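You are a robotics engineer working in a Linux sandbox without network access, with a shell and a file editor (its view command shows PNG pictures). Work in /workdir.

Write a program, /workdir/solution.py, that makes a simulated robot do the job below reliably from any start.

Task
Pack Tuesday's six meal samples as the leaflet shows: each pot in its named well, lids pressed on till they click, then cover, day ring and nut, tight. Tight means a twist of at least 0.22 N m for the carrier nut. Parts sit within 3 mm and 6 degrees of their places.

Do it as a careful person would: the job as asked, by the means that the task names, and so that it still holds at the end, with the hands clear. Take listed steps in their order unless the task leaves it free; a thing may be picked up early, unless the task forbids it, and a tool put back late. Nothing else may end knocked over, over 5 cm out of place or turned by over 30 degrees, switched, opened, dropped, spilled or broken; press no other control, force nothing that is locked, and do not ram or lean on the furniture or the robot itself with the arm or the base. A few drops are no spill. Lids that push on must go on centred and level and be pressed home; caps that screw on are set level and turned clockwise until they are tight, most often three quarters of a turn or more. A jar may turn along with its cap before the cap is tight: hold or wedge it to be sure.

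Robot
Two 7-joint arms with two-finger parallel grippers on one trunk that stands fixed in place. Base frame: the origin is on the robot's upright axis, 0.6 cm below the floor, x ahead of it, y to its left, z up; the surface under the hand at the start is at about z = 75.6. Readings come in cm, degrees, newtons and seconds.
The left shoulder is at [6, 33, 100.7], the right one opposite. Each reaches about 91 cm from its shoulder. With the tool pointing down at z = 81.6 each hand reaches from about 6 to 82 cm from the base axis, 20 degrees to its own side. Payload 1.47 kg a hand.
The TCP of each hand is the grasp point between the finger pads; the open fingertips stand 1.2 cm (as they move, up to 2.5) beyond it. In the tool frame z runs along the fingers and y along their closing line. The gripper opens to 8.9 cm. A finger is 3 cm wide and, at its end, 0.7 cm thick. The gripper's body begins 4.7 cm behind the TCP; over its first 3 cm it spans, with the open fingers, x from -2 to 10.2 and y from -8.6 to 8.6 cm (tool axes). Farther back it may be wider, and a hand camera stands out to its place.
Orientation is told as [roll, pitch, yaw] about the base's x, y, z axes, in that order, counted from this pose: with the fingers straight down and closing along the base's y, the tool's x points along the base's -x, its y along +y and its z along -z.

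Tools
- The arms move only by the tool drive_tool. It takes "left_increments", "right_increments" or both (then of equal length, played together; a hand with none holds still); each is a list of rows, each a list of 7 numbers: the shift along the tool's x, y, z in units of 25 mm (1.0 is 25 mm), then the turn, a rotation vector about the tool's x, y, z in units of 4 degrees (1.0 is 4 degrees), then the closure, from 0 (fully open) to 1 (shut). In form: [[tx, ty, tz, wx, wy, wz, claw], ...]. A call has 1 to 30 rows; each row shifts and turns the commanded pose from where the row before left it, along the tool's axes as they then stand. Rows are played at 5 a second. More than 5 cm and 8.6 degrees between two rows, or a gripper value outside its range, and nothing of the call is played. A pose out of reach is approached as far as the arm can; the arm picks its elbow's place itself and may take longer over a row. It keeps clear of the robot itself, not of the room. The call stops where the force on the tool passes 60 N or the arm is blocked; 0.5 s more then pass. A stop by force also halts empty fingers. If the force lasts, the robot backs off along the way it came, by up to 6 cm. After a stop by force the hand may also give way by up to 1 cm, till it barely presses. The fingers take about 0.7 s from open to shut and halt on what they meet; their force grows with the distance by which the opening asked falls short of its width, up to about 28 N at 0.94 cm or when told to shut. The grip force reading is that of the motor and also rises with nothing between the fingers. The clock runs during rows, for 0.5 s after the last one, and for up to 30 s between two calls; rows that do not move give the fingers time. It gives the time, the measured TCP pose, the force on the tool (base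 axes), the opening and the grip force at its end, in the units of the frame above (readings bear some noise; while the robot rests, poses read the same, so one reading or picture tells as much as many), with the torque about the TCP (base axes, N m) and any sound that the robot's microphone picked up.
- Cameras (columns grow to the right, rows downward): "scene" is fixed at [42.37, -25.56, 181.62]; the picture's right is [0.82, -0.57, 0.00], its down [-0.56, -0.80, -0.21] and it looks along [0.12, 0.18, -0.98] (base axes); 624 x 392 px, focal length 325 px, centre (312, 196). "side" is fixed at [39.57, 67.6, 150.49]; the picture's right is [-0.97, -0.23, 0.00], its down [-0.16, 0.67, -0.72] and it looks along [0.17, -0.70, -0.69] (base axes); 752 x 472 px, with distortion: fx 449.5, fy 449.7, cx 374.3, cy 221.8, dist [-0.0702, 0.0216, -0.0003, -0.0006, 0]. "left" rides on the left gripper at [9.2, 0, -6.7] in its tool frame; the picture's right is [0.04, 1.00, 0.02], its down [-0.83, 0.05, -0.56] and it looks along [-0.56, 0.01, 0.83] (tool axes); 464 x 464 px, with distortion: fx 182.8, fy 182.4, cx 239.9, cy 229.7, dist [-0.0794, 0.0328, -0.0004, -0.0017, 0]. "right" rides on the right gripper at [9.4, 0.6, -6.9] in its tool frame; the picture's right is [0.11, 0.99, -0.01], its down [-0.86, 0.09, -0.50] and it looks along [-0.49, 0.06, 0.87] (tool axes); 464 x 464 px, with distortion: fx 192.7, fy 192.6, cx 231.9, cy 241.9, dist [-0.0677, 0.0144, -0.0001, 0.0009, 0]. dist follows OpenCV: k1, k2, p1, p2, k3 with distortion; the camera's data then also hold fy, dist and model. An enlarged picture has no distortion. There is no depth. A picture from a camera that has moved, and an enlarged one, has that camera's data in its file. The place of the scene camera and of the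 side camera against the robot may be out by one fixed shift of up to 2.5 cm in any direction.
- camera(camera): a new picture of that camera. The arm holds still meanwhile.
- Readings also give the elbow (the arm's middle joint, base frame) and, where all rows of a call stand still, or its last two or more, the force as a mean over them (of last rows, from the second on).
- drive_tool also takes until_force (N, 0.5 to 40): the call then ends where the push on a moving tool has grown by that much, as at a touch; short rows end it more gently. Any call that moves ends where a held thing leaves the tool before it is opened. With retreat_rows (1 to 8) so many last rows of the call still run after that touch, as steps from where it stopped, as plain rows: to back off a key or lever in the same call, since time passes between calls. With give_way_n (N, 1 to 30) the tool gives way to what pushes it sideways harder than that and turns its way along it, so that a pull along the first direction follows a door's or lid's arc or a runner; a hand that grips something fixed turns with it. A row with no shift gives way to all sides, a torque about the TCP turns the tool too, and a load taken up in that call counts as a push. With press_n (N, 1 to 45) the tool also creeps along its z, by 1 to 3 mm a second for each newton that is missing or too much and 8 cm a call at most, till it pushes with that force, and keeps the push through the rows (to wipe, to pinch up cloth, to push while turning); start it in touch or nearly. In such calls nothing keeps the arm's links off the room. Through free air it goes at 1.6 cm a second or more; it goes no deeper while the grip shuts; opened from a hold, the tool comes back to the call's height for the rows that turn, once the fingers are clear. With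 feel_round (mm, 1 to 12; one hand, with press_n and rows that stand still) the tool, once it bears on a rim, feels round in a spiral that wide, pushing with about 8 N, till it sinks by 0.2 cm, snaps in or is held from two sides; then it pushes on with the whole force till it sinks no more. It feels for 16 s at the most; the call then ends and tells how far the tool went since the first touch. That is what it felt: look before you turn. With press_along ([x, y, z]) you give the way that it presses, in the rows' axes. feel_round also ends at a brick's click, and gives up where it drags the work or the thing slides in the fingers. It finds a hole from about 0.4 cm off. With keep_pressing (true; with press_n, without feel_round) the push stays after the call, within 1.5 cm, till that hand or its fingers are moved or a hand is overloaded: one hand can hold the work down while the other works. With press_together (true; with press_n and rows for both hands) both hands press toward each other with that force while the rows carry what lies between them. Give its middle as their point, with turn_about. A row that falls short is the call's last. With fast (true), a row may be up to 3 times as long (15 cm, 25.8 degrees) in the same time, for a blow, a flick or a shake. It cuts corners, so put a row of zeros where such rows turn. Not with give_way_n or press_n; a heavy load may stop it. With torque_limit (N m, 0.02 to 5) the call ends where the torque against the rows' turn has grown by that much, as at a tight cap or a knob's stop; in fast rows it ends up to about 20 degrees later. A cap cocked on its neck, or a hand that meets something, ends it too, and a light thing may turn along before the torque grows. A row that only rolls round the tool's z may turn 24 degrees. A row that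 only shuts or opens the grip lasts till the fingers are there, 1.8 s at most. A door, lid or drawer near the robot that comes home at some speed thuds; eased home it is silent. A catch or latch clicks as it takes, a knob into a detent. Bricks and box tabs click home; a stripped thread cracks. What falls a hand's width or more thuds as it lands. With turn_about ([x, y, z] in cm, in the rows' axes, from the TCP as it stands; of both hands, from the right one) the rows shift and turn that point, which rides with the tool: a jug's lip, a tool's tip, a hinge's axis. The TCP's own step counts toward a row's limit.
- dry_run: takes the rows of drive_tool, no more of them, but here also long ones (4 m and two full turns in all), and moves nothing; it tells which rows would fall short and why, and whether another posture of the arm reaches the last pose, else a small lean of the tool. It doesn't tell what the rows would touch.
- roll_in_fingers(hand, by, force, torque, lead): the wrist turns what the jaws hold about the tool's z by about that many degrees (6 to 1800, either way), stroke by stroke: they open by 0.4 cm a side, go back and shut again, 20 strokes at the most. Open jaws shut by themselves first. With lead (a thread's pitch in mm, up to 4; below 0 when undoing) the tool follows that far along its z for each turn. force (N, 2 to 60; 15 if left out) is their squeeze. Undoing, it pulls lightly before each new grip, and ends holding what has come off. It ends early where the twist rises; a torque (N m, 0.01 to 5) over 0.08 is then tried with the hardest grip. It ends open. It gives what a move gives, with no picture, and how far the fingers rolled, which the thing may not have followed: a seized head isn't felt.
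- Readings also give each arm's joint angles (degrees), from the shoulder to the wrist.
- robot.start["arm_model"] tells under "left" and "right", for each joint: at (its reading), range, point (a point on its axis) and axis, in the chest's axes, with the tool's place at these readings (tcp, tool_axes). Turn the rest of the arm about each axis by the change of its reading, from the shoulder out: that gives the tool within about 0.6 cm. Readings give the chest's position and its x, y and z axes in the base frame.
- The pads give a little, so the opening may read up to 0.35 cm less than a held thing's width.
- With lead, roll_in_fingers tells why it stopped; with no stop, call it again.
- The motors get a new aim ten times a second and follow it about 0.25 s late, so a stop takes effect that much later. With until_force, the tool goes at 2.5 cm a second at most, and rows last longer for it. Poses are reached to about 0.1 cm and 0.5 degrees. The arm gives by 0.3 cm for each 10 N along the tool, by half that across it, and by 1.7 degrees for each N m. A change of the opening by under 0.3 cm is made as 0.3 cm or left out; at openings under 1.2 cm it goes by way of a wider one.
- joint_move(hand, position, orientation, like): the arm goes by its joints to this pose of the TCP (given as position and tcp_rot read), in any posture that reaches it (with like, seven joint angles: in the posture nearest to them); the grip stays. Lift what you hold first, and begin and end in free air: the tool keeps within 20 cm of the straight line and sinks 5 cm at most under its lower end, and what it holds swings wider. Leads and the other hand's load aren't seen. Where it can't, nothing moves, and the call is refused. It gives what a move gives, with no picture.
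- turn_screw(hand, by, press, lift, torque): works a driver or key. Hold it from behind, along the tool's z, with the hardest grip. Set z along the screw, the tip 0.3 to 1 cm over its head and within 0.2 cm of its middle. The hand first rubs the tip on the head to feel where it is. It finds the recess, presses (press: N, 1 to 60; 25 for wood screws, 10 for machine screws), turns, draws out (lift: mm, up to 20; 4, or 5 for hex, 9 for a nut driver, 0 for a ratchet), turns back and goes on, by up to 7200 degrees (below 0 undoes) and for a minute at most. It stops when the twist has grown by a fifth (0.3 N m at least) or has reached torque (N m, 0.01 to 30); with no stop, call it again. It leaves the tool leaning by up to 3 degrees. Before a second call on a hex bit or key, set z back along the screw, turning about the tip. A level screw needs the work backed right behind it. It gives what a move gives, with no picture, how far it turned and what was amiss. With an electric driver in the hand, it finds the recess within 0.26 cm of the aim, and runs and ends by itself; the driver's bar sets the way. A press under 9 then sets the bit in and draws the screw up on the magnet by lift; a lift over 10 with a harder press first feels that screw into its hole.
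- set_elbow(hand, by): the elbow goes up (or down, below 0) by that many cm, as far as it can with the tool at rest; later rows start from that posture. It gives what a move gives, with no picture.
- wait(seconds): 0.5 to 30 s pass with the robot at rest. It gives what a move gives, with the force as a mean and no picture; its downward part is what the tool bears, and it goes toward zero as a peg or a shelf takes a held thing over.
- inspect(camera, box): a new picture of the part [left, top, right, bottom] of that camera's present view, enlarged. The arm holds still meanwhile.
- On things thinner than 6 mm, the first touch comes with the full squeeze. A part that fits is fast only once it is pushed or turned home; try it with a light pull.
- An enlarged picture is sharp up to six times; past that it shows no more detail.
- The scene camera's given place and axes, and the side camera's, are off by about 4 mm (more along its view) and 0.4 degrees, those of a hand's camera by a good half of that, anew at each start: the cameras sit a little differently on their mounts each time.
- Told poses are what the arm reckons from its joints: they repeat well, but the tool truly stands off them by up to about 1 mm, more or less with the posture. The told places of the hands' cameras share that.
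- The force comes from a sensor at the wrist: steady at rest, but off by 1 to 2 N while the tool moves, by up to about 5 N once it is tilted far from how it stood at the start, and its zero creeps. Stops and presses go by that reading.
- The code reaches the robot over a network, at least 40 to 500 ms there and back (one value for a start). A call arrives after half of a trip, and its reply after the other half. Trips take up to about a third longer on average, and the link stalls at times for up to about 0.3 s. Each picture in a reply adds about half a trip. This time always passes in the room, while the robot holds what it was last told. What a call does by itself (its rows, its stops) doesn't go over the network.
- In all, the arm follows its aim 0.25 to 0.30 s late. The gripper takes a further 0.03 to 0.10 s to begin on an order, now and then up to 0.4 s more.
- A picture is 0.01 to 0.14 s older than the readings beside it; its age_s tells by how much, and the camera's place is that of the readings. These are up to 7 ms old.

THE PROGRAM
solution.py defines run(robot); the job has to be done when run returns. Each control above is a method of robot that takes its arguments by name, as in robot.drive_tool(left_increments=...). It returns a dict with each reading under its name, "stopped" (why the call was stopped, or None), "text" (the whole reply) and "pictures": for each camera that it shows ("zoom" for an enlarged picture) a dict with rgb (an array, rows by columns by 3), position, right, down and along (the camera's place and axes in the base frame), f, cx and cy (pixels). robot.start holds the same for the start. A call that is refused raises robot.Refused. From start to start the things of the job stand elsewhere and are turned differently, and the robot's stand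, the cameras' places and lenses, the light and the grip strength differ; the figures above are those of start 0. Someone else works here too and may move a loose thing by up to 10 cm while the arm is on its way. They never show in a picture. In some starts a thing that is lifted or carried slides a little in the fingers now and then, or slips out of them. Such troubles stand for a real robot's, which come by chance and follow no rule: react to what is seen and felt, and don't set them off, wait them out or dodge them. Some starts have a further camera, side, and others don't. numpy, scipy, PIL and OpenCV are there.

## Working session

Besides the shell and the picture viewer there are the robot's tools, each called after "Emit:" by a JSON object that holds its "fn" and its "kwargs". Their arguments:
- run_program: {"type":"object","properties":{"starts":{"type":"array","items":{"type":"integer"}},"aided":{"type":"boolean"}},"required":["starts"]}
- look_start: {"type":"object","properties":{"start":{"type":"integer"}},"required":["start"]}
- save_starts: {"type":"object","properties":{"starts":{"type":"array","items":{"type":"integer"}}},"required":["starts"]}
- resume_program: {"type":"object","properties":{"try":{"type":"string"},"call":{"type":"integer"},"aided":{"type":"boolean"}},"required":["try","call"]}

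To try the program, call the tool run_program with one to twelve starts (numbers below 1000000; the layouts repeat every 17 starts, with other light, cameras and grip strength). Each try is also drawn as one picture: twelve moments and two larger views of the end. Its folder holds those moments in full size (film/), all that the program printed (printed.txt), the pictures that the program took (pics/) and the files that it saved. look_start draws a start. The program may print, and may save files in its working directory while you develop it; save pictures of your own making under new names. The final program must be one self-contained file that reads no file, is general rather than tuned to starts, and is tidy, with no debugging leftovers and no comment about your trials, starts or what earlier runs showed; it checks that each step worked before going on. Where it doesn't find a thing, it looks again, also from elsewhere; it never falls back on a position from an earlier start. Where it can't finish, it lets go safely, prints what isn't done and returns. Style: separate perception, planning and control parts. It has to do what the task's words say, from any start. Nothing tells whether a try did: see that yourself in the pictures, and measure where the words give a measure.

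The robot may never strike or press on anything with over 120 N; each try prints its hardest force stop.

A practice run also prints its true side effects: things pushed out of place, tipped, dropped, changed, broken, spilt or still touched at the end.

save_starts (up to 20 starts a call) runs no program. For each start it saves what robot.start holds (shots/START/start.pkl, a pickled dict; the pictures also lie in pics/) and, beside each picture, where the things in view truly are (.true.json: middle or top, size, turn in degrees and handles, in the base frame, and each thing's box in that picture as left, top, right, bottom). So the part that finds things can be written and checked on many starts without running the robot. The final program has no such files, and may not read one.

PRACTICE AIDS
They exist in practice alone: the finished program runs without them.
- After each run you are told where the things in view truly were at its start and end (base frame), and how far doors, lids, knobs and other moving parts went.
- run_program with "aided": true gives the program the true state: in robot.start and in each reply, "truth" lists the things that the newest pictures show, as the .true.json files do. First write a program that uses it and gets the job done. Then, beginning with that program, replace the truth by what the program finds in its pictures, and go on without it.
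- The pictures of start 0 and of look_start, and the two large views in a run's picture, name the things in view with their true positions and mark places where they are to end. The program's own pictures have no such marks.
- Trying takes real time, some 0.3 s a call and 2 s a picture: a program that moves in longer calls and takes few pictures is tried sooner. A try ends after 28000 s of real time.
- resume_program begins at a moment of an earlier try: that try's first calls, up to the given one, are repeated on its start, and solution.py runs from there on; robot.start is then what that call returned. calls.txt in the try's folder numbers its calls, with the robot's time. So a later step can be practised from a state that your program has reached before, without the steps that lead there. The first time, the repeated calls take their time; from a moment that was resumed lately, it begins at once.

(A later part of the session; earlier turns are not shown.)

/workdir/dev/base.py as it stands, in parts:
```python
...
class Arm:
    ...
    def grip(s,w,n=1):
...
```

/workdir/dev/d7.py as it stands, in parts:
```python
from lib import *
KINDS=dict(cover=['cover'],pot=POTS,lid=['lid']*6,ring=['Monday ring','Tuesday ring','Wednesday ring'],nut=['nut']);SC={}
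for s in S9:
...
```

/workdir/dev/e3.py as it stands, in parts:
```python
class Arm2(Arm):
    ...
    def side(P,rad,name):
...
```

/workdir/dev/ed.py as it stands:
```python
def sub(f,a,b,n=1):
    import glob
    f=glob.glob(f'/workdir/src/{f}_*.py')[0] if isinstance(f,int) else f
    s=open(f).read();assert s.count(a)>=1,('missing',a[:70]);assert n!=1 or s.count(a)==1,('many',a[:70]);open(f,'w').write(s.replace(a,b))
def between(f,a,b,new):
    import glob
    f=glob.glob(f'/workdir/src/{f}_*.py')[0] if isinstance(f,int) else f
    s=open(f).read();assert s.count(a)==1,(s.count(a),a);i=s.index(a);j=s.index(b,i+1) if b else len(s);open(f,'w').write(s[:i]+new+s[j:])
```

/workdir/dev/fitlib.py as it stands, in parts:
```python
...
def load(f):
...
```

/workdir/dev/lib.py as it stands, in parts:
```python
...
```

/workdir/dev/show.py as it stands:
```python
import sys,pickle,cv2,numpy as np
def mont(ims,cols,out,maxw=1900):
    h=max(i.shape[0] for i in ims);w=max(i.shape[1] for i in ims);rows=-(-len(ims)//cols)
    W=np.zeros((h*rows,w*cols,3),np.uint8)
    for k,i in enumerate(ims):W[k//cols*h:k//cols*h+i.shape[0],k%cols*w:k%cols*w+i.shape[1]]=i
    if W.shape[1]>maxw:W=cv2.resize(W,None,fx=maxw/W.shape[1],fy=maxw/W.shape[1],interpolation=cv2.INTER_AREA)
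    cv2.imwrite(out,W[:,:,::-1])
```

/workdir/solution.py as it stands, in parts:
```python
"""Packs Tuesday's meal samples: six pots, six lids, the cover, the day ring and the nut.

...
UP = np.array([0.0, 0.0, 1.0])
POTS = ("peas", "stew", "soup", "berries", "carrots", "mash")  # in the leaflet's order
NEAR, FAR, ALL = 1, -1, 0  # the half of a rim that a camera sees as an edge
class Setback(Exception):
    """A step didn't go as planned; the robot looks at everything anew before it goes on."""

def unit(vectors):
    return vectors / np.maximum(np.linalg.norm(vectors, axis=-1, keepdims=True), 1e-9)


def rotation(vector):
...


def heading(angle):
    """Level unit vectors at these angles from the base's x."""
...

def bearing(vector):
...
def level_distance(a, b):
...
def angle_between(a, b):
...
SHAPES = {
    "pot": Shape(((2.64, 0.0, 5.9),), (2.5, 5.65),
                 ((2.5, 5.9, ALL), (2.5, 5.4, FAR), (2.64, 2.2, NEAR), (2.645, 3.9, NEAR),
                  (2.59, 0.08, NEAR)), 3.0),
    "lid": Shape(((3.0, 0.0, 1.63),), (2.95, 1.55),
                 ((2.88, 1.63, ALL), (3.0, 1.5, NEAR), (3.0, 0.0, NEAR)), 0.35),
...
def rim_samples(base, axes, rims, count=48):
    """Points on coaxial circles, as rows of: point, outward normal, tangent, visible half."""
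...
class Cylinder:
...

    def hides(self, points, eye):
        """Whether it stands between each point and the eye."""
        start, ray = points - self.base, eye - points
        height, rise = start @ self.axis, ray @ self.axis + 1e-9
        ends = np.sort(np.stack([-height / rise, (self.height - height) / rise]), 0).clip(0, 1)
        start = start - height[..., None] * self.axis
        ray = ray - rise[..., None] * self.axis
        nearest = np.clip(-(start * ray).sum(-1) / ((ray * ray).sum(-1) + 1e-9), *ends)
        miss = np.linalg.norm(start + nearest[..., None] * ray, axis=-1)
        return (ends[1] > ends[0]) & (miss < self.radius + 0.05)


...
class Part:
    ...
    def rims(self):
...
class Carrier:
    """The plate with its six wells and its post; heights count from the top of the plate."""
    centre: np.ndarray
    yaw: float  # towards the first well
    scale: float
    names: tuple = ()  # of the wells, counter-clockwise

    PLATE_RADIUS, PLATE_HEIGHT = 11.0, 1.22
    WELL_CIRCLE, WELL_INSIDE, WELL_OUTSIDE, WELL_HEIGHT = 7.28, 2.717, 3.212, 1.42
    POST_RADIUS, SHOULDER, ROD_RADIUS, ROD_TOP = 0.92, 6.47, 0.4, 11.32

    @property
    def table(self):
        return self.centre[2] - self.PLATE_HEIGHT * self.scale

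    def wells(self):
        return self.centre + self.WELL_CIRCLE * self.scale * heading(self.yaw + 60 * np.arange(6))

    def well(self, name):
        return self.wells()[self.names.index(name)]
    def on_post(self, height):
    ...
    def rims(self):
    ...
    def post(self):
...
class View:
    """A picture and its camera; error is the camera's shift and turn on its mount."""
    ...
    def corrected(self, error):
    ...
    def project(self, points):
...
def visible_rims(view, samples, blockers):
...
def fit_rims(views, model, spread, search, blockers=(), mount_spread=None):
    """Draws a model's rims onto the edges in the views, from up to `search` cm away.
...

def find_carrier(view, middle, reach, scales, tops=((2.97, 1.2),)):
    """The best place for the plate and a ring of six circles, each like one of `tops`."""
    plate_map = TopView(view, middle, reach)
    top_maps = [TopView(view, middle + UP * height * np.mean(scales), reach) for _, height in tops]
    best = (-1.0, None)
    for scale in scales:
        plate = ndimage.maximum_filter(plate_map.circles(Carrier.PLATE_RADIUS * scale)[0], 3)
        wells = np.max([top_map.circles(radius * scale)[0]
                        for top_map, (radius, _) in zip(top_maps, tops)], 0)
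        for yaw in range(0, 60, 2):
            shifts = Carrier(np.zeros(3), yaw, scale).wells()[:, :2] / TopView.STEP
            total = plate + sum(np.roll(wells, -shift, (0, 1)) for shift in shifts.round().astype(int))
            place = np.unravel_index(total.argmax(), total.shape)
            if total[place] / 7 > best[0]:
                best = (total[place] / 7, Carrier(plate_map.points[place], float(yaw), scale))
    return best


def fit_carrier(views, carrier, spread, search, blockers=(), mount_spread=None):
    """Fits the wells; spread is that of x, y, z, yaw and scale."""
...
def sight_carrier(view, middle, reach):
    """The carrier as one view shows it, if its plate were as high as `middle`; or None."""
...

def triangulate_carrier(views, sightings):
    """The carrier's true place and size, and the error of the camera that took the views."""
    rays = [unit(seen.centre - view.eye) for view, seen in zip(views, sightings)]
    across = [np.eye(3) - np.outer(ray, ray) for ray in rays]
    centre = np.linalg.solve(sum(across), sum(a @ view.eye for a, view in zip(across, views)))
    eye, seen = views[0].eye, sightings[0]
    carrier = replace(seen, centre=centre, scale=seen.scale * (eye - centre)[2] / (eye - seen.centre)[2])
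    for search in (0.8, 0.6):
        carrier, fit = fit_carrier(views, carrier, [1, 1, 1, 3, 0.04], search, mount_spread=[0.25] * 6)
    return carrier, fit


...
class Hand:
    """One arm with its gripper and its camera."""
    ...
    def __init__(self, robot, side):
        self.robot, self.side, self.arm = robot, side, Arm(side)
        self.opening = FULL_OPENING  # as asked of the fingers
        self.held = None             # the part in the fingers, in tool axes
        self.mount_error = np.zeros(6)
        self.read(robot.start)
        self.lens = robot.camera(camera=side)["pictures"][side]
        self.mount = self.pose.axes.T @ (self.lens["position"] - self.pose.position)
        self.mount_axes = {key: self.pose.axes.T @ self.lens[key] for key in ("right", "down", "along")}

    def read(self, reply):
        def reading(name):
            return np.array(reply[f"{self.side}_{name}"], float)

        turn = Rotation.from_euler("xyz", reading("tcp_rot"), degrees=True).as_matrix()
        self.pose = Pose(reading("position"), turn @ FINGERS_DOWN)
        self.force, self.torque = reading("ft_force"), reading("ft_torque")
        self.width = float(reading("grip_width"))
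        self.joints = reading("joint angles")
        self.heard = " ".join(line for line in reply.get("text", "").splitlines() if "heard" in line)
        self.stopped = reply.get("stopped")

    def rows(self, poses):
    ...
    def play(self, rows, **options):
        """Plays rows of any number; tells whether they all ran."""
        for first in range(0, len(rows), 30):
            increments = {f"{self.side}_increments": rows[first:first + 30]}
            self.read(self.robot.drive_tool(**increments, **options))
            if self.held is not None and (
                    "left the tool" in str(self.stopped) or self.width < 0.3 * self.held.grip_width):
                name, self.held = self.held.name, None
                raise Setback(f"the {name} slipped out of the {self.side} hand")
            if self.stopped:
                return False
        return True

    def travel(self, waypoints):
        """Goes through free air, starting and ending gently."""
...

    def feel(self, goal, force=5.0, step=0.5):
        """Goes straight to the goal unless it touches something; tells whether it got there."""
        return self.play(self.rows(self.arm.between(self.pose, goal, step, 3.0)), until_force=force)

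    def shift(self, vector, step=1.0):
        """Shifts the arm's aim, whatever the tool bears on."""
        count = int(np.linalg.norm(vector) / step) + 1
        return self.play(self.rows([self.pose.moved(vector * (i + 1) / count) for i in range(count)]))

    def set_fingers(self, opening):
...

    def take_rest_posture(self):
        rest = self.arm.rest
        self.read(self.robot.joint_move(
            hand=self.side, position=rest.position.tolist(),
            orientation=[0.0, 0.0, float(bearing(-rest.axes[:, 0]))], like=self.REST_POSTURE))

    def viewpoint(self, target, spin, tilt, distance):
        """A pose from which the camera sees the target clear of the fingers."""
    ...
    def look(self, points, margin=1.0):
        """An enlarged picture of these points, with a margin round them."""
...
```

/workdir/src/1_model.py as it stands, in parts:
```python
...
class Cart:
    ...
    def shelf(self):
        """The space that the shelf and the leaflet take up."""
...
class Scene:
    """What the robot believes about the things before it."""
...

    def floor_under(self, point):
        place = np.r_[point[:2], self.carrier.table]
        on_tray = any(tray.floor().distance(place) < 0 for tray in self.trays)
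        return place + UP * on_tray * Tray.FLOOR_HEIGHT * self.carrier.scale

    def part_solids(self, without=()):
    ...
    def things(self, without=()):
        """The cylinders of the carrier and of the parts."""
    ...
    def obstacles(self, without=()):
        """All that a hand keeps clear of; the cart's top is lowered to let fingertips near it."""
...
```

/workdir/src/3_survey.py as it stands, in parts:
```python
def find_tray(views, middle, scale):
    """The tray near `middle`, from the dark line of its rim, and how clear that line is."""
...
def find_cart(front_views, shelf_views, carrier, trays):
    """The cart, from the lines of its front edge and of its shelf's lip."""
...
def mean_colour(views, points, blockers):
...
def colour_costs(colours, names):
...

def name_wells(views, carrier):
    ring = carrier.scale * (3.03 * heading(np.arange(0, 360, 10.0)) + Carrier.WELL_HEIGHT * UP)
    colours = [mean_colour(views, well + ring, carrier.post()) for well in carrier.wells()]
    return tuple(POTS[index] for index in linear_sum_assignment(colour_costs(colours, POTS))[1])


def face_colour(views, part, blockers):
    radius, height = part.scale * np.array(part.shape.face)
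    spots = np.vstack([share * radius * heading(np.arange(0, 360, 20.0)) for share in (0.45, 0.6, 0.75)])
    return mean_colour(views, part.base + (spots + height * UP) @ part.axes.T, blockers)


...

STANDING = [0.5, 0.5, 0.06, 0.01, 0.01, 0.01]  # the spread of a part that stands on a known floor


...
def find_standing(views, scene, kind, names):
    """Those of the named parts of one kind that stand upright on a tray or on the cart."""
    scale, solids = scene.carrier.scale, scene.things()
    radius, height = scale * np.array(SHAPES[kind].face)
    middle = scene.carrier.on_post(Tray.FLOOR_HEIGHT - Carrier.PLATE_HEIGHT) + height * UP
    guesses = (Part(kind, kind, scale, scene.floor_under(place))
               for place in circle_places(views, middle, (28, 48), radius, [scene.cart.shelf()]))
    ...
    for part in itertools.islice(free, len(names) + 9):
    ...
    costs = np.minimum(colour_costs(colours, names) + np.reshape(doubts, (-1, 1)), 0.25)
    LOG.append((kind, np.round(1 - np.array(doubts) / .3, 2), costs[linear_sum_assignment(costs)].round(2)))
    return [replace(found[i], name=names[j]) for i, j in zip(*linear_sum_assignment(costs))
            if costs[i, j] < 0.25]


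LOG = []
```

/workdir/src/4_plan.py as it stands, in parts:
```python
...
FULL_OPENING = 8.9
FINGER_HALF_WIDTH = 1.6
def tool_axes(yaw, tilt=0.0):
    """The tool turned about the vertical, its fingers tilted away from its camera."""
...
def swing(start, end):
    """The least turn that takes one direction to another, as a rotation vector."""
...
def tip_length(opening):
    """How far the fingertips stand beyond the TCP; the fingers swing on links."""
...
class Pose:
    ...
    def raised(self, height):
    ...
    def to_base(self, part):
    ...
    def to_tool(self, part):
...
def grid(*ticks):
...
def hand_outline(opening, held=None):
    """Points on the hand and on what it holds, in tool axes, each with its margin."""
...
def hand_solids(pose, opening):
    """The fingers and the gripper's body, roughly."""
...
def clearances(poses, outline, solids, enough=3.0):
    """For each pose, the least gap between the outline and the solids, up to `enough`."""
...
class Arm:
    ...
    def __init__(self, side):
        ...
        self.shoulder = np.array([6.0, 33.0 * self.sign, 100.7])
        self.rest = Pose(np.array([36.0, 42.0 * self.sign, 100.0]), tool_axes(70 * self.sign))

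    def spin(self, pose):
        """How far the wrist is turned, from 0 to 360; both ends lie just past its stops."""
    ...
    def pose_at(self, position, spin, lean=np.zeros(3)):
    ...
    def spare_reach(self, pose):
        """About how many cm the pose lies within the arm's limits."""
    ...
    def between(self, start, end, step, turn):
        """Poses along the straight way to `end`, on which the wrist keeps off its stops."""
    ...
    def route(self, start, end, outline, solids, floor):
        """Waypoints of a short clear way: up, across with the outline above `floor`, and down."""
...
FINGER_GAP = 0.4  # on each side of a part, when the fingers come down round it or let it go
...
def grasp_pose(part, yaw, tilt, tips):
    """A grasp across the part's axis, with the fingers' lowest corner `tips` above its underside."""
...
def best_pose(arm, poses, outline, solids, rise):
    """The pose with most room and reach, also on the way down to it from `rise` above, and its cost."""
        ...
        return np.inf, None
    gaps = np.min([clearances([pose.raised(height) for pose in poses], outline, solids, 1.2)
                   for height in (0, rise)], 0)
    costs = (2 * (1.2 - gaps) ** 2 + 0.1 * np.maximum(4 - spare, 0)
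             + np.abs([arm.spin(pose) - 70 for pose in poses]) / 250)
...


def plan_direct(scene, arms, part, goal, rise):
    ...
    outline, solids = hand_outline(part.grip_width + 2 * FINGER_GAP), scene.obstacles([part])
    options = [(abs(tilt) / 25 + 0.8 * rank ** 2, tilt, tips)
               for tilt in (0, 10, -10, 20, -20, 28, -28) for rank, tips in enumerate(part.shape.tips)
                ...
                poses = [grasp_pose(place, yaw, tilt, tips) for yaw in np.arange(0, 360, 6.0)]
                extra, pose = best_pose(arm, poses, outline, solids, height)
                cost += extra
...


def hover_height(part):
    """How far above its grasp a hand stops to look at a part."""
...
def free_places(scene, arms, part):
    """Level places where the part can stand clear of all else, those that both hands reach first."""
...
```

```bash
cd /workdir/dev; python - <<'E'
from ed import *
sub(3,'''    LOG.append((kind, np.round(1 - np.array(doubts) / .3, 2), costs[linear_sum_assignment(costs)].round(2)))
''','')
sub(3,'LOG = []\n','''def find_parts(views, scene, names):
    """Puts those of the named parts that the views show among the scene's loose parts."""
    for kind in ("cover", "pot", "lid", "ring", "nut"):
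        if wanted := [name for name in names if kind_of(name) == kind]:
            scene.loose += find_standing(views, scene, kind, wanted)


def fit_assembly(views, scene, search, blockers=()):
    """The scene with the carrier, and all that is packed in it, where the views show them."""
    carrier, parts = scene.carrier, scene.packed.values()
    plate = [(Carrier.PLATE_RADIUS * carrier.scale, 0.0, FAR)]
    samples = np.vstack([carrier.rims(), rim_samples(carrier.centre, np.eye(3), plate, 120),
                         *(part.rims() for part in parts)])

    def model(values):
        turned = (samples[:, :9] - np.r_[carrier.centre, np.zeros(6)]).reshape(-1, 3)
        turned = (turned @ rotation(values[3] * UP).T).reshape(-1, 9)
        return np.column_stack([turned[:, :3] + carrier.centre + values[:3], turned[:, 3:], samples[:, 9]])

    cores = [solid.shrunk(0.2) for solid in scene.part_solids()]
    fit = fit_rims(views, model, [0.5, 0.5, 0.005, 3], search, [*blockers, *carrier.post(), *cores])
    return scene.with_carrier_moved(np.r_[fit.values[:2], 0], fit.values[3]), fit


def find_assembly(view, scene):
    """Like fit_assembly, for a carrier that may have been moved and turned; or None."""
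    fitted, fit = fit_assembly([view], scene, 0.6)
    if fit.support > CLEAR_FIT:
        return fitted
    carrier = scene.carrier
    tops = (Carrier.WELL_FACE, SHAPES["pot"].face, (SHAPES["lid"].face[0], 6.3))
    _, seen = find_carrier(view, carrier.centre, 26, [carrier.scale], tops)
    options = []
    for turn in (seen.yaw - carrier.yaw + 30) % 60 - 30 + np.arange(-180, 180, 60):
        moved, fit = fit_assembly([view], scene.with_carrier_moved(seen.centre - carrier.centre, turn), 1.2)
        doubt = abs(turn) / 1000 - fit.support
        for name in POTS:
            if name not in moved.packed:
                doubt += colour_costs(well_colour([view], moved.carrier, moved.carrier.well(name)), [name]).item()
            elif lid_step(name) not in moved.packed:
                doubt += colour_costs(face_colour([view], moved.packed[name], ()), [name]).item()
        if fit.support > CLEAR_FIT:
            options.append((doubt, moved))
    return min(options, key=lambda option: option[0])[1] if options else None


''')
between(3,'def name_wells','def face_colour','''def well_colour(views, carrier, well):
    ring = carrier.scale * (3.03 * heading(np.arange(0, 360, 10.0)) + Carrier.WELL_HEIGHT * UP)
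    return mean_colour(views, well + ring, carrier.post())


def name_wells(views, carrier):
    colours = [well_colour(views, carrier, well) for well in carrier.wells()]
    return tuple(POTS[index] for index in linear_sum_assignment(colour_costs(colours, POTS))[1])


''')
sub(3,'''STANDING = [0.5, 0.5, 0.06, 0.01, 0.01, 0.01]  # the spread of a part that stands on a known floor
''','''# How far a part may be from where it is thought to be: shifts along and turns about x, y, z.
STANDING = [0.5, 0.5, 0.02, 0.01, 0.01, 0.01]
IN_HAND = [0.3, 0.05, 0.3, 0.5, 3.0, 0.5]  # in tool axes
UNSETTLED = [0.5, 0.5, 0.5, 5.0, 5.0, 5.0]
CLEAR_FIT = 0.6  # the support from which on a fit is believed
''')
sub(2,'tops=((2.97, 1.2),)','tops=(Carrier.WELL_FACE,)')
sub(1,'''0.92, 6.47, 0.4, 11.32
''','''0.92, 6.47, 0.4, 11.32
    WELL_FACE = (2.97, 1.2)  # the circle that a well's wall makes from above: radius, height
''')
sub(1,'''    def hides(self, points, eye):
        """Whether''','''    def shrunk(self, by):
        return Cylinder(self.base + by / 4 * self.axis, self.axis, self.radius - by, self.height - by / 2)

    def hides(self, points, eye):
        """Whether''')
sub(1,'''def unit(vectors):''','''def kind_of(name):
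    return "pot" if name in POTS else name.split()[-1]


def lid_step(pot):
    return f"lid on the {pot}"


def unit(vectors):''')
sub(1,'''    def floor_under(self''','''    def with_carrier_moved(self, shift, turn):
        centre, turning = self.carrier.centre, rotation(turn * UP)
        return replace(
            self, carrier=replace(self.carrier, centre=centre + shift, yaw=self.carrier.yaw + turn),
            packed={step: part.moved(shift, turning, centre) for step, part in self.packed.items()})

    def floor_under(self''')
sub(4,'''tool_axes(70 * self.sign))
''','''tool_axes(70 * self.sign))
        self.other_at_rest = Cylinder(self.rest.position * [1, -1, 1] - [2, -4 * self.sign, 3], UP, 11.0, 40.0)
''')
sub(4,'''outline, solids, 1.2)''','outline, solids, 1.0)')
sub(4,'2 * (1.2 - gaps) ** 2','2 * (1.0 - gaps) ** 2')
sub(4,'abs(tilt) / 25 + 0.8 * rank ** 2','abs(tilt) / 60 + (tilt / 25) ** 2 + 0.5 * rank ** 2')
sub(4,'best_pose(arm, poses, outline, solids, height)','best_pose(arm, poses, outline, [*solids, arm.other_at_rest], height)')
sub(6,'''        self.heard = " ".join(line for line in reply.get("text", "").splitlines() if "heard" in line)
''','''        sounds = [line for line in reply.get("text", "").splitlines() if "heard" in line]
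        self.clicks += any("snap" in line or "click" in line for line in sounds)
''')
sub(6,'''        self.mount_error = np.zeros(6)
''','''        self.clicks = 0              # how many of its moves made something click
        self.mount_error = np.zeros(6)
''')
sub(6,'self.width < 0.3 * self.held.grip_width','self.width < self.opening + 0.3')
sub(6,'''    def take_rest_posture(self):''','''    def grip(self, part):
        """Shuts the fingers on the part, which centres it between them."""
        self.set_fingers(part.grip_width - 1.4)
        if abs(self.width + 0.1 - part.grip_width) > 0.4:
            raise Setback(f"the fingers read {self.width:.1f} cm, not the width of the {part.name}")
        held = self.pose.to_tool(part)
        self.held = held.moved(-held.middle * [0, 1, 0])

    def let_go(self):
        self.set_fingers(self.width + 0.1 + 2 * FINGER_GAP)

    def push_down(self, force, until=lambda: False):
        """From a touch on, adds to the push step by step; gives how far the aim was shifted.

        Under a load the arm also gives way outwards, so its aim is led inwards as it sinks.
        """
        inward = unit((self.arm.shoulder - self.pose.position) * [1, 1, 0])
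        total = np.zeros(3)
        while self.force[2] < force - 2 and total[2] > -6 and not until():
            depth = 0.065 * min(force - self.force[2], 8)
            step = depth * (0.3 * inward - UP) + 0.012 * self.force * [1, 1, 0]
            if not self.shift(step, 0.3):
                return np.zeros(3)
            total += step
        return total

    def take_rest_posture(self):''')
E
cd ..; cat >> src/4_plan.py <<'E'
def aligned(pose, held, goal):
    """The pose nearest to this one in which the held part is at its goal."""
    part = pose.to_base(held)
    return pose.moved(goal.base - part.base, rotation(swing(part.axis, goal.axis)), part.base)


def plan_set_down(scene, arm, pose, held):
    """A free place for a part that is in the hand already, and the pose there."""
    outline = hand_outline(held.grip_width + 2 * FINGER_GAP)
    solids = [*scene.obstacles(), arm.other_at_rest]
    for goal in itertools.islice(free_places(scene, [arm], pose.to_base(held)), 20):
        poses = [aligned(pose, held, goal).moved(0, rotation(turn * UP), goal.base)
                 for turn in range(0, 360, 15)]
        cost, place = best_pose(arm, poses, outline, solids, 3.0)
        if cost < np.inf:
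            return goal, place
    raise Setback(f"there is no free place for the {held.name}")


def fingertips_at(arm, point, spin, lean):
    """The pose with the lowest edge of the shut fingers at this point."""
    pose = arm.pose_at(point, spin, lean)
    tips = grid((-FINGER_HALF_WIDTH, FINGER_HALF_WIDTH), (-0.7, 0.7), [tip_length(0)]) @ pose.axes.T
    return pose.moved(-tips[tips[:, 2] < tips[:, 2].min() + 0.05].mean(0))


def plan_press(scene, arms, point, present):
    """An arm and a pose to push on a point from above; the first arm stands at `present`."""
    outline, solids = hand_outline(0.0), [scene.cart.shelf(), *scene.carrier.post()]
    for lean, arm in itertools.product((0, 8, 16, 24, 32), arms):
        leaning = lean * heading(bearing(point - arm.shoulder) - 90)
        spins = sorted(range(20, 341, 10), key=lambda spin: abs(spin - arms[0].spin(present)))
        for pose in (fingertips_at(arm, point, spin, leaning) for spin in spins):
            if arm.spare_reach(pose.raised(2)) > 1.5 and clearances([pose], outline, solids) > 1.0:
                return arm, pose
    raise Setback("no hand can press there")


@dataclass
class Screwing:
    """One hand turns the nut between two spins of its wrist; the other holds the carrier by a lid."""
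    turner: Arm
    spins: tuple  # where a clockwise stroke begins and where it ends
    holder: Arm
    hold: Pose


def plan_screwing(scene, arms, position, opening):
    """Shares out the work for a nut that is gripped with the TCP at this position."""
    carrier, options = scene.carrier, []
    spins = np.arange(20, 341, 10)
    for (turner, holder), name in itertools.product(itertools.permutations(arms), POTS):
        lid = scene.packed[lid_step(name)]
        outward = bearing(lid.base - carrier.centre)
        point = lid.top + 1.6 * carrier.scale * heading(outward)
        spin = holder.sign * (outward + 180 - bearing(point - holder.shoulder)) % 360
        hold = fingertips_at(holder, point, spin, 42 * heading(outward + 90))
        turning = [turner.pose_at(position, spin) for spin in spins]
        apart = angle_between(heading(outward), heading(bearing(turner.shoulder - position)))
        room = clearances([hold], hand_outline(0.0), scene.obstacles(scene.packed.values()))
        if min(holder.spare_reach(hold), turner.spare_reach(turning[9]) + 1, room - 1, apart - 50) < 0:
            continue
        solids = [scene.cart.shelf(), *(solid.shrunk(-1.8) for solid in hand_solids(hold, 0.0))]
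        labels, count = ndimage.label(clearances(turning, hand_outline(opening), solids) > 0.8)
        for label in range(1, count + 1):
            first, last = spins[labels == label][[0, -1]]
            ends = (first, min(last, first + 200))[::-turner.sign]
            merit = min(last - first, 150) + 10 * min(turner.spare_reach(turning[9]), 5) + min(apart, 100)
            if last - first >= 40:
                options.append((merit, Screwing(turner, ends, holder, hold)))
    if not options:
        raise Setback("the hands can't both get at the carrier to tighten the nut")
    return max(options, key=lambda option: option[0])[1]


E
cat > src/8_job.py <<'E'
# ======================================================================================
# The job
# ======================================================================================

@dataclass(frozen=True)
class Step:
    """A part's way into the carrier; heights are nominal and count from the top of the plate."""
    name: str
    part: str
    pot: str      # the pot whose well it goes to, or "" for the post
    entry: float  # the height of its underside at which it begins to fit in
    seat: float   # and that at which it comes to rest by itself

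    def goal(self, scene):
        carrier = scene.carrier
        if self.part == "lid":
            foot = scene.packed[self.pot].top * [1, 1, 0] + carrier.centre * UP
        else:
            foot = carrier.well(self.pot) if self.pot else carrier.centre
        return Part(self.part, kind_of(self.part), carrier.scale, foot + self.seat * carrier.scale * UP)


STEPS = (*(Step(pot, pot, pot, Carrier.WELL_HEIGHT, 0.0) for pot in POTS),
         *(Step(lid_step(pot), "lid", pot, 5.9, 4.88) for pot in POTS),
         Step("cover", "cover", "", Carrier.ROD_TOP, Carrier.SHOULDER),
         Step("day ring", "Tuesday ring", "", Carrier.ROD_TOP, 8.37),
         Step("nut", "nut", "", Carrier.ROD_TOP, 10.3))
SPARE_PARTS = ("Monday ring", "Wednesday ring")
WORK_AREA = np.array([55.0, 5.0, 76.8])  # about where the carrier is sought at first
LID_HOME, LID_FORCE = 4.7, 50.0
NUT_HOME, NUT_PITCH, NUT_TWIST = 9.67, 0.125, 0.33


class Packer:
    def __init__(self, robot):
        self.robot = robot
        self.hands = [Hand(robot, "left"), Hand(robot, "right")]
        self.arms = [hand.arm for hand in self.hands]
        self.scene = None
        self.calibrated = self.surveyed = False
        self.done = []

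    def hand_of(self, arm):
        return self.hands[self.arms.index(arm)]

    # ---- moving about ----

    def go(self, hand, pose, more=()):
        """Takes the hand to a pose in free air, clear of the scene and of `more` solids."""
        carrier = self.scene.carrier
        outline = hand_outline(hand.width, hand.held)
        if hand.held is None:
            outline = np.vstack([outline, hand_outline(hand.opening)])
        solids = [*self.scene.obstacles(), hand.arm.other_at_rest, *more]
        over_pots = carrier.table + 6.5 * carrier.scale + 1.6
        hand.travel(hand.arm.route(hand.pose, pose, outline, solids, over_pots))

    def rest(self, hand, more=()):
        if level_distance(hand.pose.position, hand.arm.rest.position) > 2:
            self.go(hand, hand.arm.rest, more)
            if abs(hand.joints[2]) > 30:
                hand.take_rest_posture()

    def go_alone(self, hand, pose):
        for other in self.hands:
            if other is not hand:
                self.rest(other)
        self.go(hand, pose)

    def view(self, hand, target, radius, spin, tilt, distance):
        """Takes the hand's camera to a viewpoint and looks at the target."""
        outline, solids = hand_outline(FULL_OPENING), [*self.scene.obstacles(), hand.arm.other_at_rest]
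        poses = [hand.viewpoint(target, spin, tilt, distance).moved(np.array([-back, 0, back / 2]))
                 for back in range(0, 16, 2)]
        hand.opening = FULL_OPENING
        self.go_alone(hand, poses[clearances(poses, outline, solids, 2.5).argmax()])
        return hand.look(target, radius)

    # ---- finding things ----

    def first_sight(self):
        """A rough place of the carrier, from whichever camera shows it."""
        def pictures():
            yield from (hand.lens for hand in self.hands)
            yield self.robot.camera(camera="scene")["pictures"]["scene"]
            for across, hand in itertools.product((10, 28), self.hands):
                hand.travel([hand.arm.pose_at(np.array([42, across * hand.arm.sign, 112.0]), 35)])
                picture = self.robot.camera(camera=hand.side)["pictures"][hand.side]
                hand.travel([hand.arm.rest])
                yield picture

        for picture in pictures():
            if carrier := sight_carrier(View(picture), WORK_AREA, 34):
                return carrier
        raise Setback("no camera shows the carrier")

    def circle_carrier(self, hand):
        """Three views of the empty carrier from different sides, and what they make of it."""
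        views, sightings = [], []
        for radius, spin, tilt, distance in ((20, 100, 0, 38), (13, 160, -10, 27), (12.5, 35, 22, 28)):
            middle = self.scene.carrier.centre
            views.append(self.view(hand, middle, radius, spin, tilt, distance))
            sightings.append(sight_carrier(views[-1], middle, radius + 5))
            if sightings[-1] is None:
                raise Setback(f"the {hand.side} camera doesn't show the carrier")
            self.scene.carrier = sightings[0]
        self.scene.carrier = triangulate_carrier(views, sightings)[0]
        return views

    def touch_plate(self, hand):
        """The height of the carrier's plate, felt on the floor of a well."""
        carrier = self.scene.carrier
        poses = [fingertips_at(hand.arm, well, spin, np.zeros(3))
                 for well in carrier.wells() for spin in range(20, 341, 10)]
        cost, pose = best_pose(hand.arm, poses, hand_outline(0.0) + [0, 0, 0, 1.0],
                               [self.scene.cart.shelf(), *carrier.post()], 5.0)
        if cost == np.inf:
            raise Setback("no well is in reach")
        hand.set_fingers(0.0)
        self.go(hand, pose.raised(4.5))
        if hand.feel(pose.raised(-2.5), 4.0, 0.2):
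            raise Setback("the fingers didn't meet the carrier's plate")
        height = hand.pose.position[2] - tip_length(0.0)
        hand.shift(5 * UP)
        return height

    def calibrate(self):
        """Measures the empty carrier and, by it, how each hand's camera sits on its mount."""
        for hand in self.hands:
            hand.take_rest_posture()
        carrier = self.first_sight()
        self.scene = Scene(carrier, Cart(carrier.on_post(-Carrier.PLATE_HEIGHT) - [24, 0, 0], 0.0))
        height, all_views, scales = None, [], []
        for hand in sorted(self.hands, key=lambda hand: level_distance(hand.arm.shoulder, carrier.centre)):
            views = self.circle_carrier(hand)
            height = height or self.touch_plate(hand)
            self.scene.carrier, fit = calibrate_camera(views, self.scene.carrier, height)
            if fit.support < 0.7:
                raise Setback(f"the {hand.side} camera's views of the carrier don't agree")
            hand.mount_error = fit.values[-6:]
            all_views += [view.corrected(hand.mount_error) for view in views]
            scales.append(self.scene.carrier.scale)
        carrier = replace(self.scene.carrier, scale=np.mean(scales))
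        self.scene.carrier = replace(carrier, names=name_wells(all_views, carrier))
        self.calibrated = True

    def survey(self):
        """Looks over the whole cart and finds the carrier, the trays and every loose part anew."""
        hands = sorted(self.hands, key=lambda hand: -level_distance(hand.pose.position, hand.arm.rest.position))
        views = []
        for hand, spin in itertools.product(hands, (80, 140)):
            views.append(self.view(hand, self.scene.carrier.centre, 22, spin, 0, 40))
            if found := find_assembly(views[-1], replace(self.scene, loose=[])):
                self.scene = replace(found, loose=self.scene.loose)
                break
        else:
            raise Setback("the carrier isn't to be seen")

        carrier, trays, fronts, backs = self.scene.carrier, [], [], []
        for hand in hands:
            def beside(x, y, z=0.0):
                return carrier.on_post(-Carrier.PLATE_HEIGHT) + [x, y * hand.arm.sign, z]

            backs.append(self.view(hand, beside(15, 17, 9), 18, 25, 35, 38))
            fronts.append(self.view(hand, beside(-14, 10), 22, 80, 0, 36))
            above = [self.view(hand, beside(-1, 26), 25, spin, 0, 41) for spin in (135, 45)]
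            score, tray = find_tray([*above, fronts[-1]], beside(0, 26), carrier.scale)
            trays += [tray] if score > 0.35 else []
            views += above
        cart = find_cart(fronts, backs, carrier, trays)
        self.scene = replace(self.scene, cart=cart, trays=trays, loose=[])
        wanted = [step.part for step in STEPS if step.name not in self.scene.packed]
        find_parts(views + fronts + backs, self.scene, [*wanted, *SPARE_PARTS])
        self.surveyed = True

    def track_carrier(self, view, *others):
        """Brings the belief about the carrier in line with a close view."""
        scene, fit = fit_assembly([view], self.scene, 0.6, [solid for part in others for solid in part.solids()])
        if fit.support < CLEAR_FIT:
            raise Setback("the carrier isn't where it was")
        self.scene = scene

    # ---- handling parts ----

    def pick(self, hand, transfer):
        part, rise = transfer.part, hover_height(transfer.part)
        hand.opening = min(part.grip_width + 2 * FINGER_GAP, FULL_OPENING)
        self.go_alone(hand, transfer.pick.raised(rise))
        view = hand.look([part.base, part.top], part.radius + 1.0)
        standing = part.lean < 1 and abs(part.base - self.scene.floor_under(part.base))[2] < 0.3
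        seen, fit = fit_part([view], part, STANDING if standing else UNSETTLED, 0.6, self.scene.things([part]))
        if fit.support < CLEAR_FIT or level_distance(seen.base, part.base) > 0.8:
            raise Setback(f"the {part.name} isn't where it was")
        grasp = transfer.pick.moved(seen.base - part.base, seen.axes @ part.axes.T, part.base)
        if not (hand.feel(grasp.raised(rise - 1.5)) and hand.feel(grasp, 5.0, 0.4)):
            raise Setback(f"the fingers met something on their way down to the {part.name}")
        hand.grip(seen)
        self.scene.loose.remove(part)
        hand.shift(rise * UP)

    def check_grasp(self, hand, view):
        """Measures how the held part sits in the fingers now."""
        part = hand.pose.to_base(hand.held)
        seen, fit = fit_part([view], part, IN_HAND, 0.5, axes=hand.pose.axes)
        if fit.support < CLEAR_FIT:
            raise Setback(f"the {part.name} doesn't sit in the fingers as it did")
        hand.held = hand.pose.to_tool(seen)
        return seen

    def lower(self, hand, goal, depth):
        """Lowers the held part onto its goal, the last `depth` cm straight down; gives what is left."""
        pose = aligned(hand.pose, hand.held, goal)
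        if hand.feel(pose.raised(depth + 0.6), 6.0):
            hand.feel(pose.raised(-0.25), 6.0, 0.25, by=pose.raised(depth + 0.3))
        return hand.pose.to_base(hand.held).base[2] - goal.base[2]

    def release(self, hand):
        """Takes the push off the held part, lets it go and rises clear of it."""
        part = hand.pose.to_base(hand.held)
        if hand.force[2] > 3:
            hand.shift(0.06 * (hand.force[2] - 1.5) * UP)
        hand.let_go()
        hand.shift(hover_height(part) * UP)
        return part

    def set_down(self, hand, goal, place):
        self.go(hand, place.raised(3.0))
        held = hand.pose.to_base(hand.held)
        self.check_grasp(hand, hand.look([held.base, held.top], held.radius + 1.0))
        if self.lower(hand, goal, 0.5) > 0.8:
            raise Setback(f"something lies where the {goal.name} was to be set down")
        self.release(hand)
        self.scene.loose.append(goal)

    def insert(self, hand, step, place, rise):
        """Puts the held part into the carrier, looking at both just before."""
        depth = (step.entry - step.seat) * self.scene.carrier.scale
        self.go(hand, place.raised(rise))
        for _ in range(3):
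            held, goal = hand.pose.to_base(hand.held), step.goal(self.scene)
            view = hand.look([held.top, goal.base + 5 * hand.pose.axes[:, 0] * [1, 1, 0]], held.radius + 2.5)
            self.track_carrier(view, self.check_grasp(hand, view))
            left = self.lower(hand, step.goal(self.scene), depth)
            if left < max(0.35, depth - 1.2):
                self.release(hand)
                return
            hand.shift((rise - left + 0.4) * UP)
        raise Setback(f"the {step.part} stops {left:.1f} cm above its seat")

    def check_seat(self, hand, step):
        """Looks at a part that was let go at its seat; it counts as packed only if it sits right."""
        goal = step.goal(self.scene)
        view = hand.look([goal.top, goal.base + 5 * hand.pose.axes[:, 0] * [1, 1, 0]], goal.radius + 3.0)
        self.track_carrier(view, goal)
        goal = step.goal(self.scene)
        cores = [solid.shrunk(0.2) for solid in self.scene.things()]
        seen, fit = fit_part([view], goal, UNSETTLED, 0.5, cores)
        if fit.support < CLEAR_FIT:
            raise Setback(f"the {step.part} isn't at its seat")
        if np.linalg.norm(seen.middle - goal.middle) < 0.35 and seen.lean < 5:
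            self.scene.packed[step.name] = goal.moved((seen.top - goal.top) * [1, 1, 0])
        else:
            self.scene.loose.append(seen)

    def bring(self, step):
        """One carry towards the step's seat."""
        goal = step.goal(self.scene)
        parts = sorted((part for part in self.scene.loose if part.name == step.part),
                       key=lambda part: level_distance(part.base, goal.base))
        if not parts:
            raise Setback(f"the {step.part} isn't to be seen")
        rise = (step.entry - step.seat) * goal.scale + 2.0
        transfer = plan_transfer(self.scene, self.arms, parts, goal, rise)
        hand = self.hand_of(transfer.arm)
        self.pick(hand, transfer)
        if transfer.goal is goal:
            self.insert(hand, step, transfer.place, rise)
            self.check_seat(hand, step)
        else:
            self.set_down(hand, transfer.goal, transfer.place)

    def press_lid(self, step, clicks):
        """Pushes on the lid's middle, harder and harder, until it clicks."""
        def clicked():
            return sum(hand.clicks for hand in self.hands) > clicks

        lid = self.scene.packed[step.name]
        hands = sorted(self.hands, key=lambda hand: level_distance(hand.pose.position, lid.base))
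        arm, pose = plan_press(self.scene, [hand.arm for hand in hands], lid.top, hands[0].pose)
        hand = self.hand_of(arm)
        hand.opening = 0.0
        self.go_alone(hand, pose.raised(1.8))
        hand.set_fingers(0.0)
        if hand.feel(pose.raised(-1.2), 4.0, 0.3):
            raise Setback(f"the fingers didn't meet the {step.name}")
        hand.shift(-hand.push_down(LID_FORCE, clicked) + 2.5 * UP)
        if not clicked():
            self.scene.loose.append(self.scene.packed.pop(step.name))
            raise Setback(f"the {step.name} didn't click")
        self.scene.packed[step.name] = lid.moved((LID_HOME - step.seat) * lid.scale * UP)

    def tighten_nut(self):
        nut = self.scene.packed["nut"]
        opening = nut.grip_width + 1.4
        position = grasp_pose(nut, 0, 0, 0.55).position
        plan = plan_screwing(self.scene, self.arms, position, opening)
        turner, holder = self.hand_of(plan.turner), self.hand_of(plan.holder)
        turner.opening = opening
        middle = plan.turner.pose_at(position, np.mean(plan.spins))
        self.go_alone(turner, middle.raised(3.5))
        self.track_carrier(turner.look(nut.base, 9.0))
        position = position + (self.scene.packed["nut"].base - nut.base)
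        beside = [solid.shrunk(-1.0) for solid in hand_solids(turner.pose, opening)]
        holder.opening = 0.0
        self.go(holder, plan.hold.moved(-7 * plan.hold.axes[:, 2]), beside)
        holder.feel(plan.hold.raised(1.0))
        holder.feel(plan.hold.raised(-1.2), 4.0, 0.3)
        pushed = holder.push_down(14.0)
        start, end = (plan.turner.pose_at(position, spin) for spin in plan.spins)
        turner.travel([start.raised(3.0)])
        turner.feel(start)
        self.screw(turner, start, end, opening)
        turner.shift(3.5 * UP)
        turner.travel([middle.raised(3.5)])
        holder.shift(-pushed + 1.5 * UP)
        holder.shift(-7 * plan.hold.axes[:, 2], 2.0)
        self.rest(holder, beside)

    def screw(self, hand, start, end, opening):
        sweep = abs(hand.arm.spin(end) - hand.arm.spin(start))
        lead = NUT_PITCH * self.scene.carrier.scale * sweep / 360
        for stroke in range(int(2600 / sweep)):
            hand.set_fingers(0.0)
            free = hand.play(hand.rows(hand.arm.between(hand.pose, end.raised(-(stroke + 1) * lead - 0.03), 1, 8)), torque_limit=0.12)
            if not free:
                for _ in range(12):
                    hand.play([[0, 0, 0, 0, 0, 1, 1]])
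                    if hand.torque[2] > NUT_TWIST:
                        break
            hand.set_fingers(opening)
            if not free:
                return
            hand.travel([start.raised(-(stroke + 1) * lead)])

    # ---- the order of things ----

    def do(self, step):
        if not self.calibrated:
            self.calibrate()
        if not self.surveyed:
            self.survey()
        clicks = sum(hand.clicks for hand in self.hands)
        for _ in range(5):
            if step.name in self.scene.packed:
                break
            self.bring(step)
        if step.name not in self.scene.packed:
            raise Setback(f"the {step.part} doesn't stay in its seat")
        if step.part == "lid":
            self.press_lid(step, clicks)
        if step.part == "nut":
            self.tighten_nut()

    def make_safe(self):
        """Empties the hands and lifts them clear."""
        for hand in self.hands:
            if hand.held is not None:
                self.set_down(hand, *plan_set_down(self.scene, hand.arm, hand.pose, hand.held))
            elif hand.width > hand.opening + 0.3:
                hand.let_go()
            if hand.pose.position[2] < self.scene.carrier.table + 14:
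                hand.shift(3 * UP)

    def pack(self):
        for step in STEPS:
            for _ in range(4):
                try:
                    self.do(step)
                    self.done.append(step)
                    break
                except Setback as setback:
                    print(f"{step.name}: {setback}")
                    self.surveyed = False
                    self.make_safe()
            else:
                break
        for hand in self.hands:
            self.rest(hand)


def run(robot):
    packer = Packer(robot)
    packer.pack()
    left = [step.name for step in STEPS if step not in packer.done]
    print("Not done: " + ", ".join(left) if left else "All is packed and the nut is tight.")
E
cd dev; python - <<'E'
from ed import *
between(6,'    def feel(','    def shift(','''    def feel(self, goal, force=5.0, step=0.5, by=None):
        """Goes to the goal, by way of `by`, unless it touches something; tells whether it got there."""
        way = [self.pose, goal] if by is None else [self.pose, by, goal]
        poses = [pose for a, b in itertools.pairwise(way) for pose in self.arm.between(a, b, step, 3.0)]
        return self.play(self.rows(poses), until_force=force)

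''')
between(2,'def triangulate_carrier','','''def at_height(carrier, view, height):
    """The carrier that looks the same in this view, with its plate at another height."""
    ratio = (view.eye[2] - height) / (view.eye[2] - carrier.centre[2])
    return replace(carrier, centre=view.eye + ratio * (carrier.centre - view.eye), scale=ratio * carrier.scale)


def triangulate_carrier(views, sightings):
    """The carrier where the lines of sight to its sightings cross."""
    rays = [unit(seen.centre - view.eye) for view, seen in zip(views, sightings)]
    across = [np.eye(3) - np.outer(ray, ray) for ray in rays]
    centre = np.linalg.solve(sum(across), sum(a @ view.eye for a, view in zip(across, views)))
    return at_height(sightings[0], views[0], centre[2])


def calibrate_camera(views, carrier, height):
    """Fits the carrier, of known height, together with the error of the camera that took the views."""
    carrier = at_height(carrier, views[0], height)
    results = [fit_carrier(views, replace(carrier, centre=carrier.centre + shift), [1, 1, 0.005, 3, 0.04],
                           search, mount_spread=[0.25] * 6)
               for shift, search in ((0, 1.5), (0, 0.8), (0, 0.5))]
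    return max(results, key=lambda result: result[1].support)


''')
sub(2,'''    results = [fit_carrier(views, replace(carrier, centre=carrier.centre + shift), [1, 1, 0.005, 3, 0.04],
                           search, mount_spread=[0.25] * 6)
               for shift, search in ((0, 1.5), (0, 0.8), (0, 0.5))]''','''    results = [fit_carrier(views, carrier, [1, 1, 0.005, 3, 0.04], search, mount_spread=[0.25] * 6)
               for search in (1.5, 0.8, 0.5)]''')
sub(8,'triangulate_carrier(views, sightings)[0]','triangulate_carrier(views, sightings)')
E
cat > debug.py <<'E'


# ---------------- development logging only ----------------
import sys as _sys, pickle as _pk, time as _time, builtins as _b
_LOG=open('log.txt','w',buffering=1);_N=[0];_T=[0];_CALL=[0]
np.set_printoptions(suppress=True,precision=2,linewidth=250)
def _log(*a):_b.print('%3d %5.0f'%(_CALL[0],_T[0]),*a,file=_LOG)
def print(*a):_log('!!',*a);_b.print('%.0f'%_T[0],*a)
def _who(n=2):
    f=_sys._getframe(n);o=[]
    while f and len(o)<3:
        if not f.f_code.co_name.startswith(('_','<')) and f.f_code.co_name not in('play','go','go_alone'):o.append(f.f_code.co_name)
        f=f.f_back
    return '<'.join(o[:2])
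_read=Hand.read
def _r(s,r):
    _read(s,r);_T[0]=r.get('t',0)
    extra=[l[:110] for l in r.get('text','').split('\n') if not l.startswith(('left_','right_','chest','t:')) and 'joints allow' not in l]
    _log(s.side[0],_who(),s.pose.position,'F',s.force,'Tz',s.torque[2],'w',s.width,'q',s.joints.astype(int),*extra[:3])
Hand.read=_r
def _draw(name,views,samples,blockers):
    ims=[]
    for v in views[:4]:
        im=np.ascontiguousarray(v.picture['rgb'][:,:,::-1])
        for u in v.project(samples[visible_rims(v,samples,blockers),:3]):cv2.circle(im,(int(u[0]),int(u[1])),1,(255,255,0),-1)
        ims.append(im)
    cv2.imwrite(name+'.jpg',np.hstack(ims))
def _plain(o):
    if isinstance(o,(list,tuple)):return type(o)(map(_plain,o))
    if isinstance(o,dict):return {k:_plain(v) for k,v in o.items() if k!='blurred'}
    if type(o).__name__ in('View','Part','Scene','Carrier','Cart','Tray','Cylinder','Box','Pose'):return dict(_cls=type(o).__name__,**_plain(vars(o)))
    return o
def _dump(name,*a):_pk.dump(_plain(a),open(name+'.pkl','wb'))
_fp=fit_part
def fit_part(views,part,spread,search,blockers=(),axes=np.eye(3)):
    p,f=_fp(views,part,spread,search,blockers,axes);w=_sys._getframe(1).f_code.co_name
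    if w in('pick','check_grasp','check_seat'):
        n='%03d_%s'%(_CALL[0],w);_draw(n,views,p.rims(),blockers);_dump(n,views,part,spread,search,blockers,axes)
        _log('FIT',w,part.name,f.values,'sup %.2f'%f.support,f.count,p.base)
    return p,f
_fa=fit_assembly
def fit_assembly(views,scene,search,blockers=()):
    s,f=_fa(views,scene,search,blockers);n='%03d_asm'%_CALL[0]
    _draw(n,views,np.vstack([s.carrier.rims(),*(p.rims() for p in s.packed.values())]),[*blockers,*(x.shrunk(.2) for x in s.part_solids())]);_dump(n,views,scene,search,blockers)
    _log('ASM',_who(),f.values,'sup %.2f'%f.support,f.count,s.carrier.centre,'%.1f'%s.carrier.yaw);return s,f
_fps=find_parts
def find_parts(views,scene,names):
    _dump('%03d_survey'%_CALL[0],views,scene,names);r=_fps(views,scene,names)
    _log('SURVEY k %.3f'%scene.carrier.scale,scene.carrier.centre,scene.cart.front,scene.cart.yaw,len(scene.trays),len(scene.loose),'of',len(names),[(p.name,*p.base[:2].round(1).tolist()) for p in scene.loose]);return r
_pt=plan_transfer
def plan_transfer(scene,arms,parts,goal,rise):
    t=_pt(scene,arms,parts,goal,rise);_log('PLAN',goal.name,t.arm.side,'cost %.1f tilt %.0f spins %.0f %.0f'%(t.cost,angle_between(t.pick.axes[:,2],-UP),t.arm.spin(t.pick),t.arm.spin(t.place)),t.part.base,t.goal.base,t.goal is goal);return t
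class _Count:
    def __init__(s,r):s.r=r;s.start=r.start;s.Refused=r.Refused
    def __getattr__(s,n):
        def f(**k):
            _CALL[0]+=1;return getattr(s.r,n)(**k)
        return f
_do=Packer.do
def _d(s,step):
    _log('STEP',step.name)
    if s.scene:_dump('%03d_state'%_CALL[0],s.scene,[h.mount_error for h in s.hands],[h.opening for h in s.hands],step.name)
    return _do(s,step)
Packer.do=_d
_run=run
def run(robot):_run(_Count(robot))
E
cat > build.sh <<'E'
cd /workdir; cat src/[0-9]_*.py > solution.py; for f in "$@"; do cat dev/$f.py >> solution.py; done; python -m pyflakes solution.py 2>/dev/null | grep -v redefinition; python -c "import ast;ast.parse(open('solution.py').read())"
E
cat >> lib.py <<'E'
def revive(o):
    if isinstance(o,(list,tuple)):return type(o)(map(revive,o))
    if isinstance(o,dict):
        d={k:revive(v) for k,v in o.items() if k!='_cls'}
        if '_cls' not in o:return d
        x=object.__new__(globals()[o['_cls']]);x.__dict__.update(d)
        if o['_cls']=='View':x.blurred={}
        return x
    return o
def undump(f):return revive(pickle.load(open(f,'rb')))
E
bash build.sh debug
```

```text
(no output)
```

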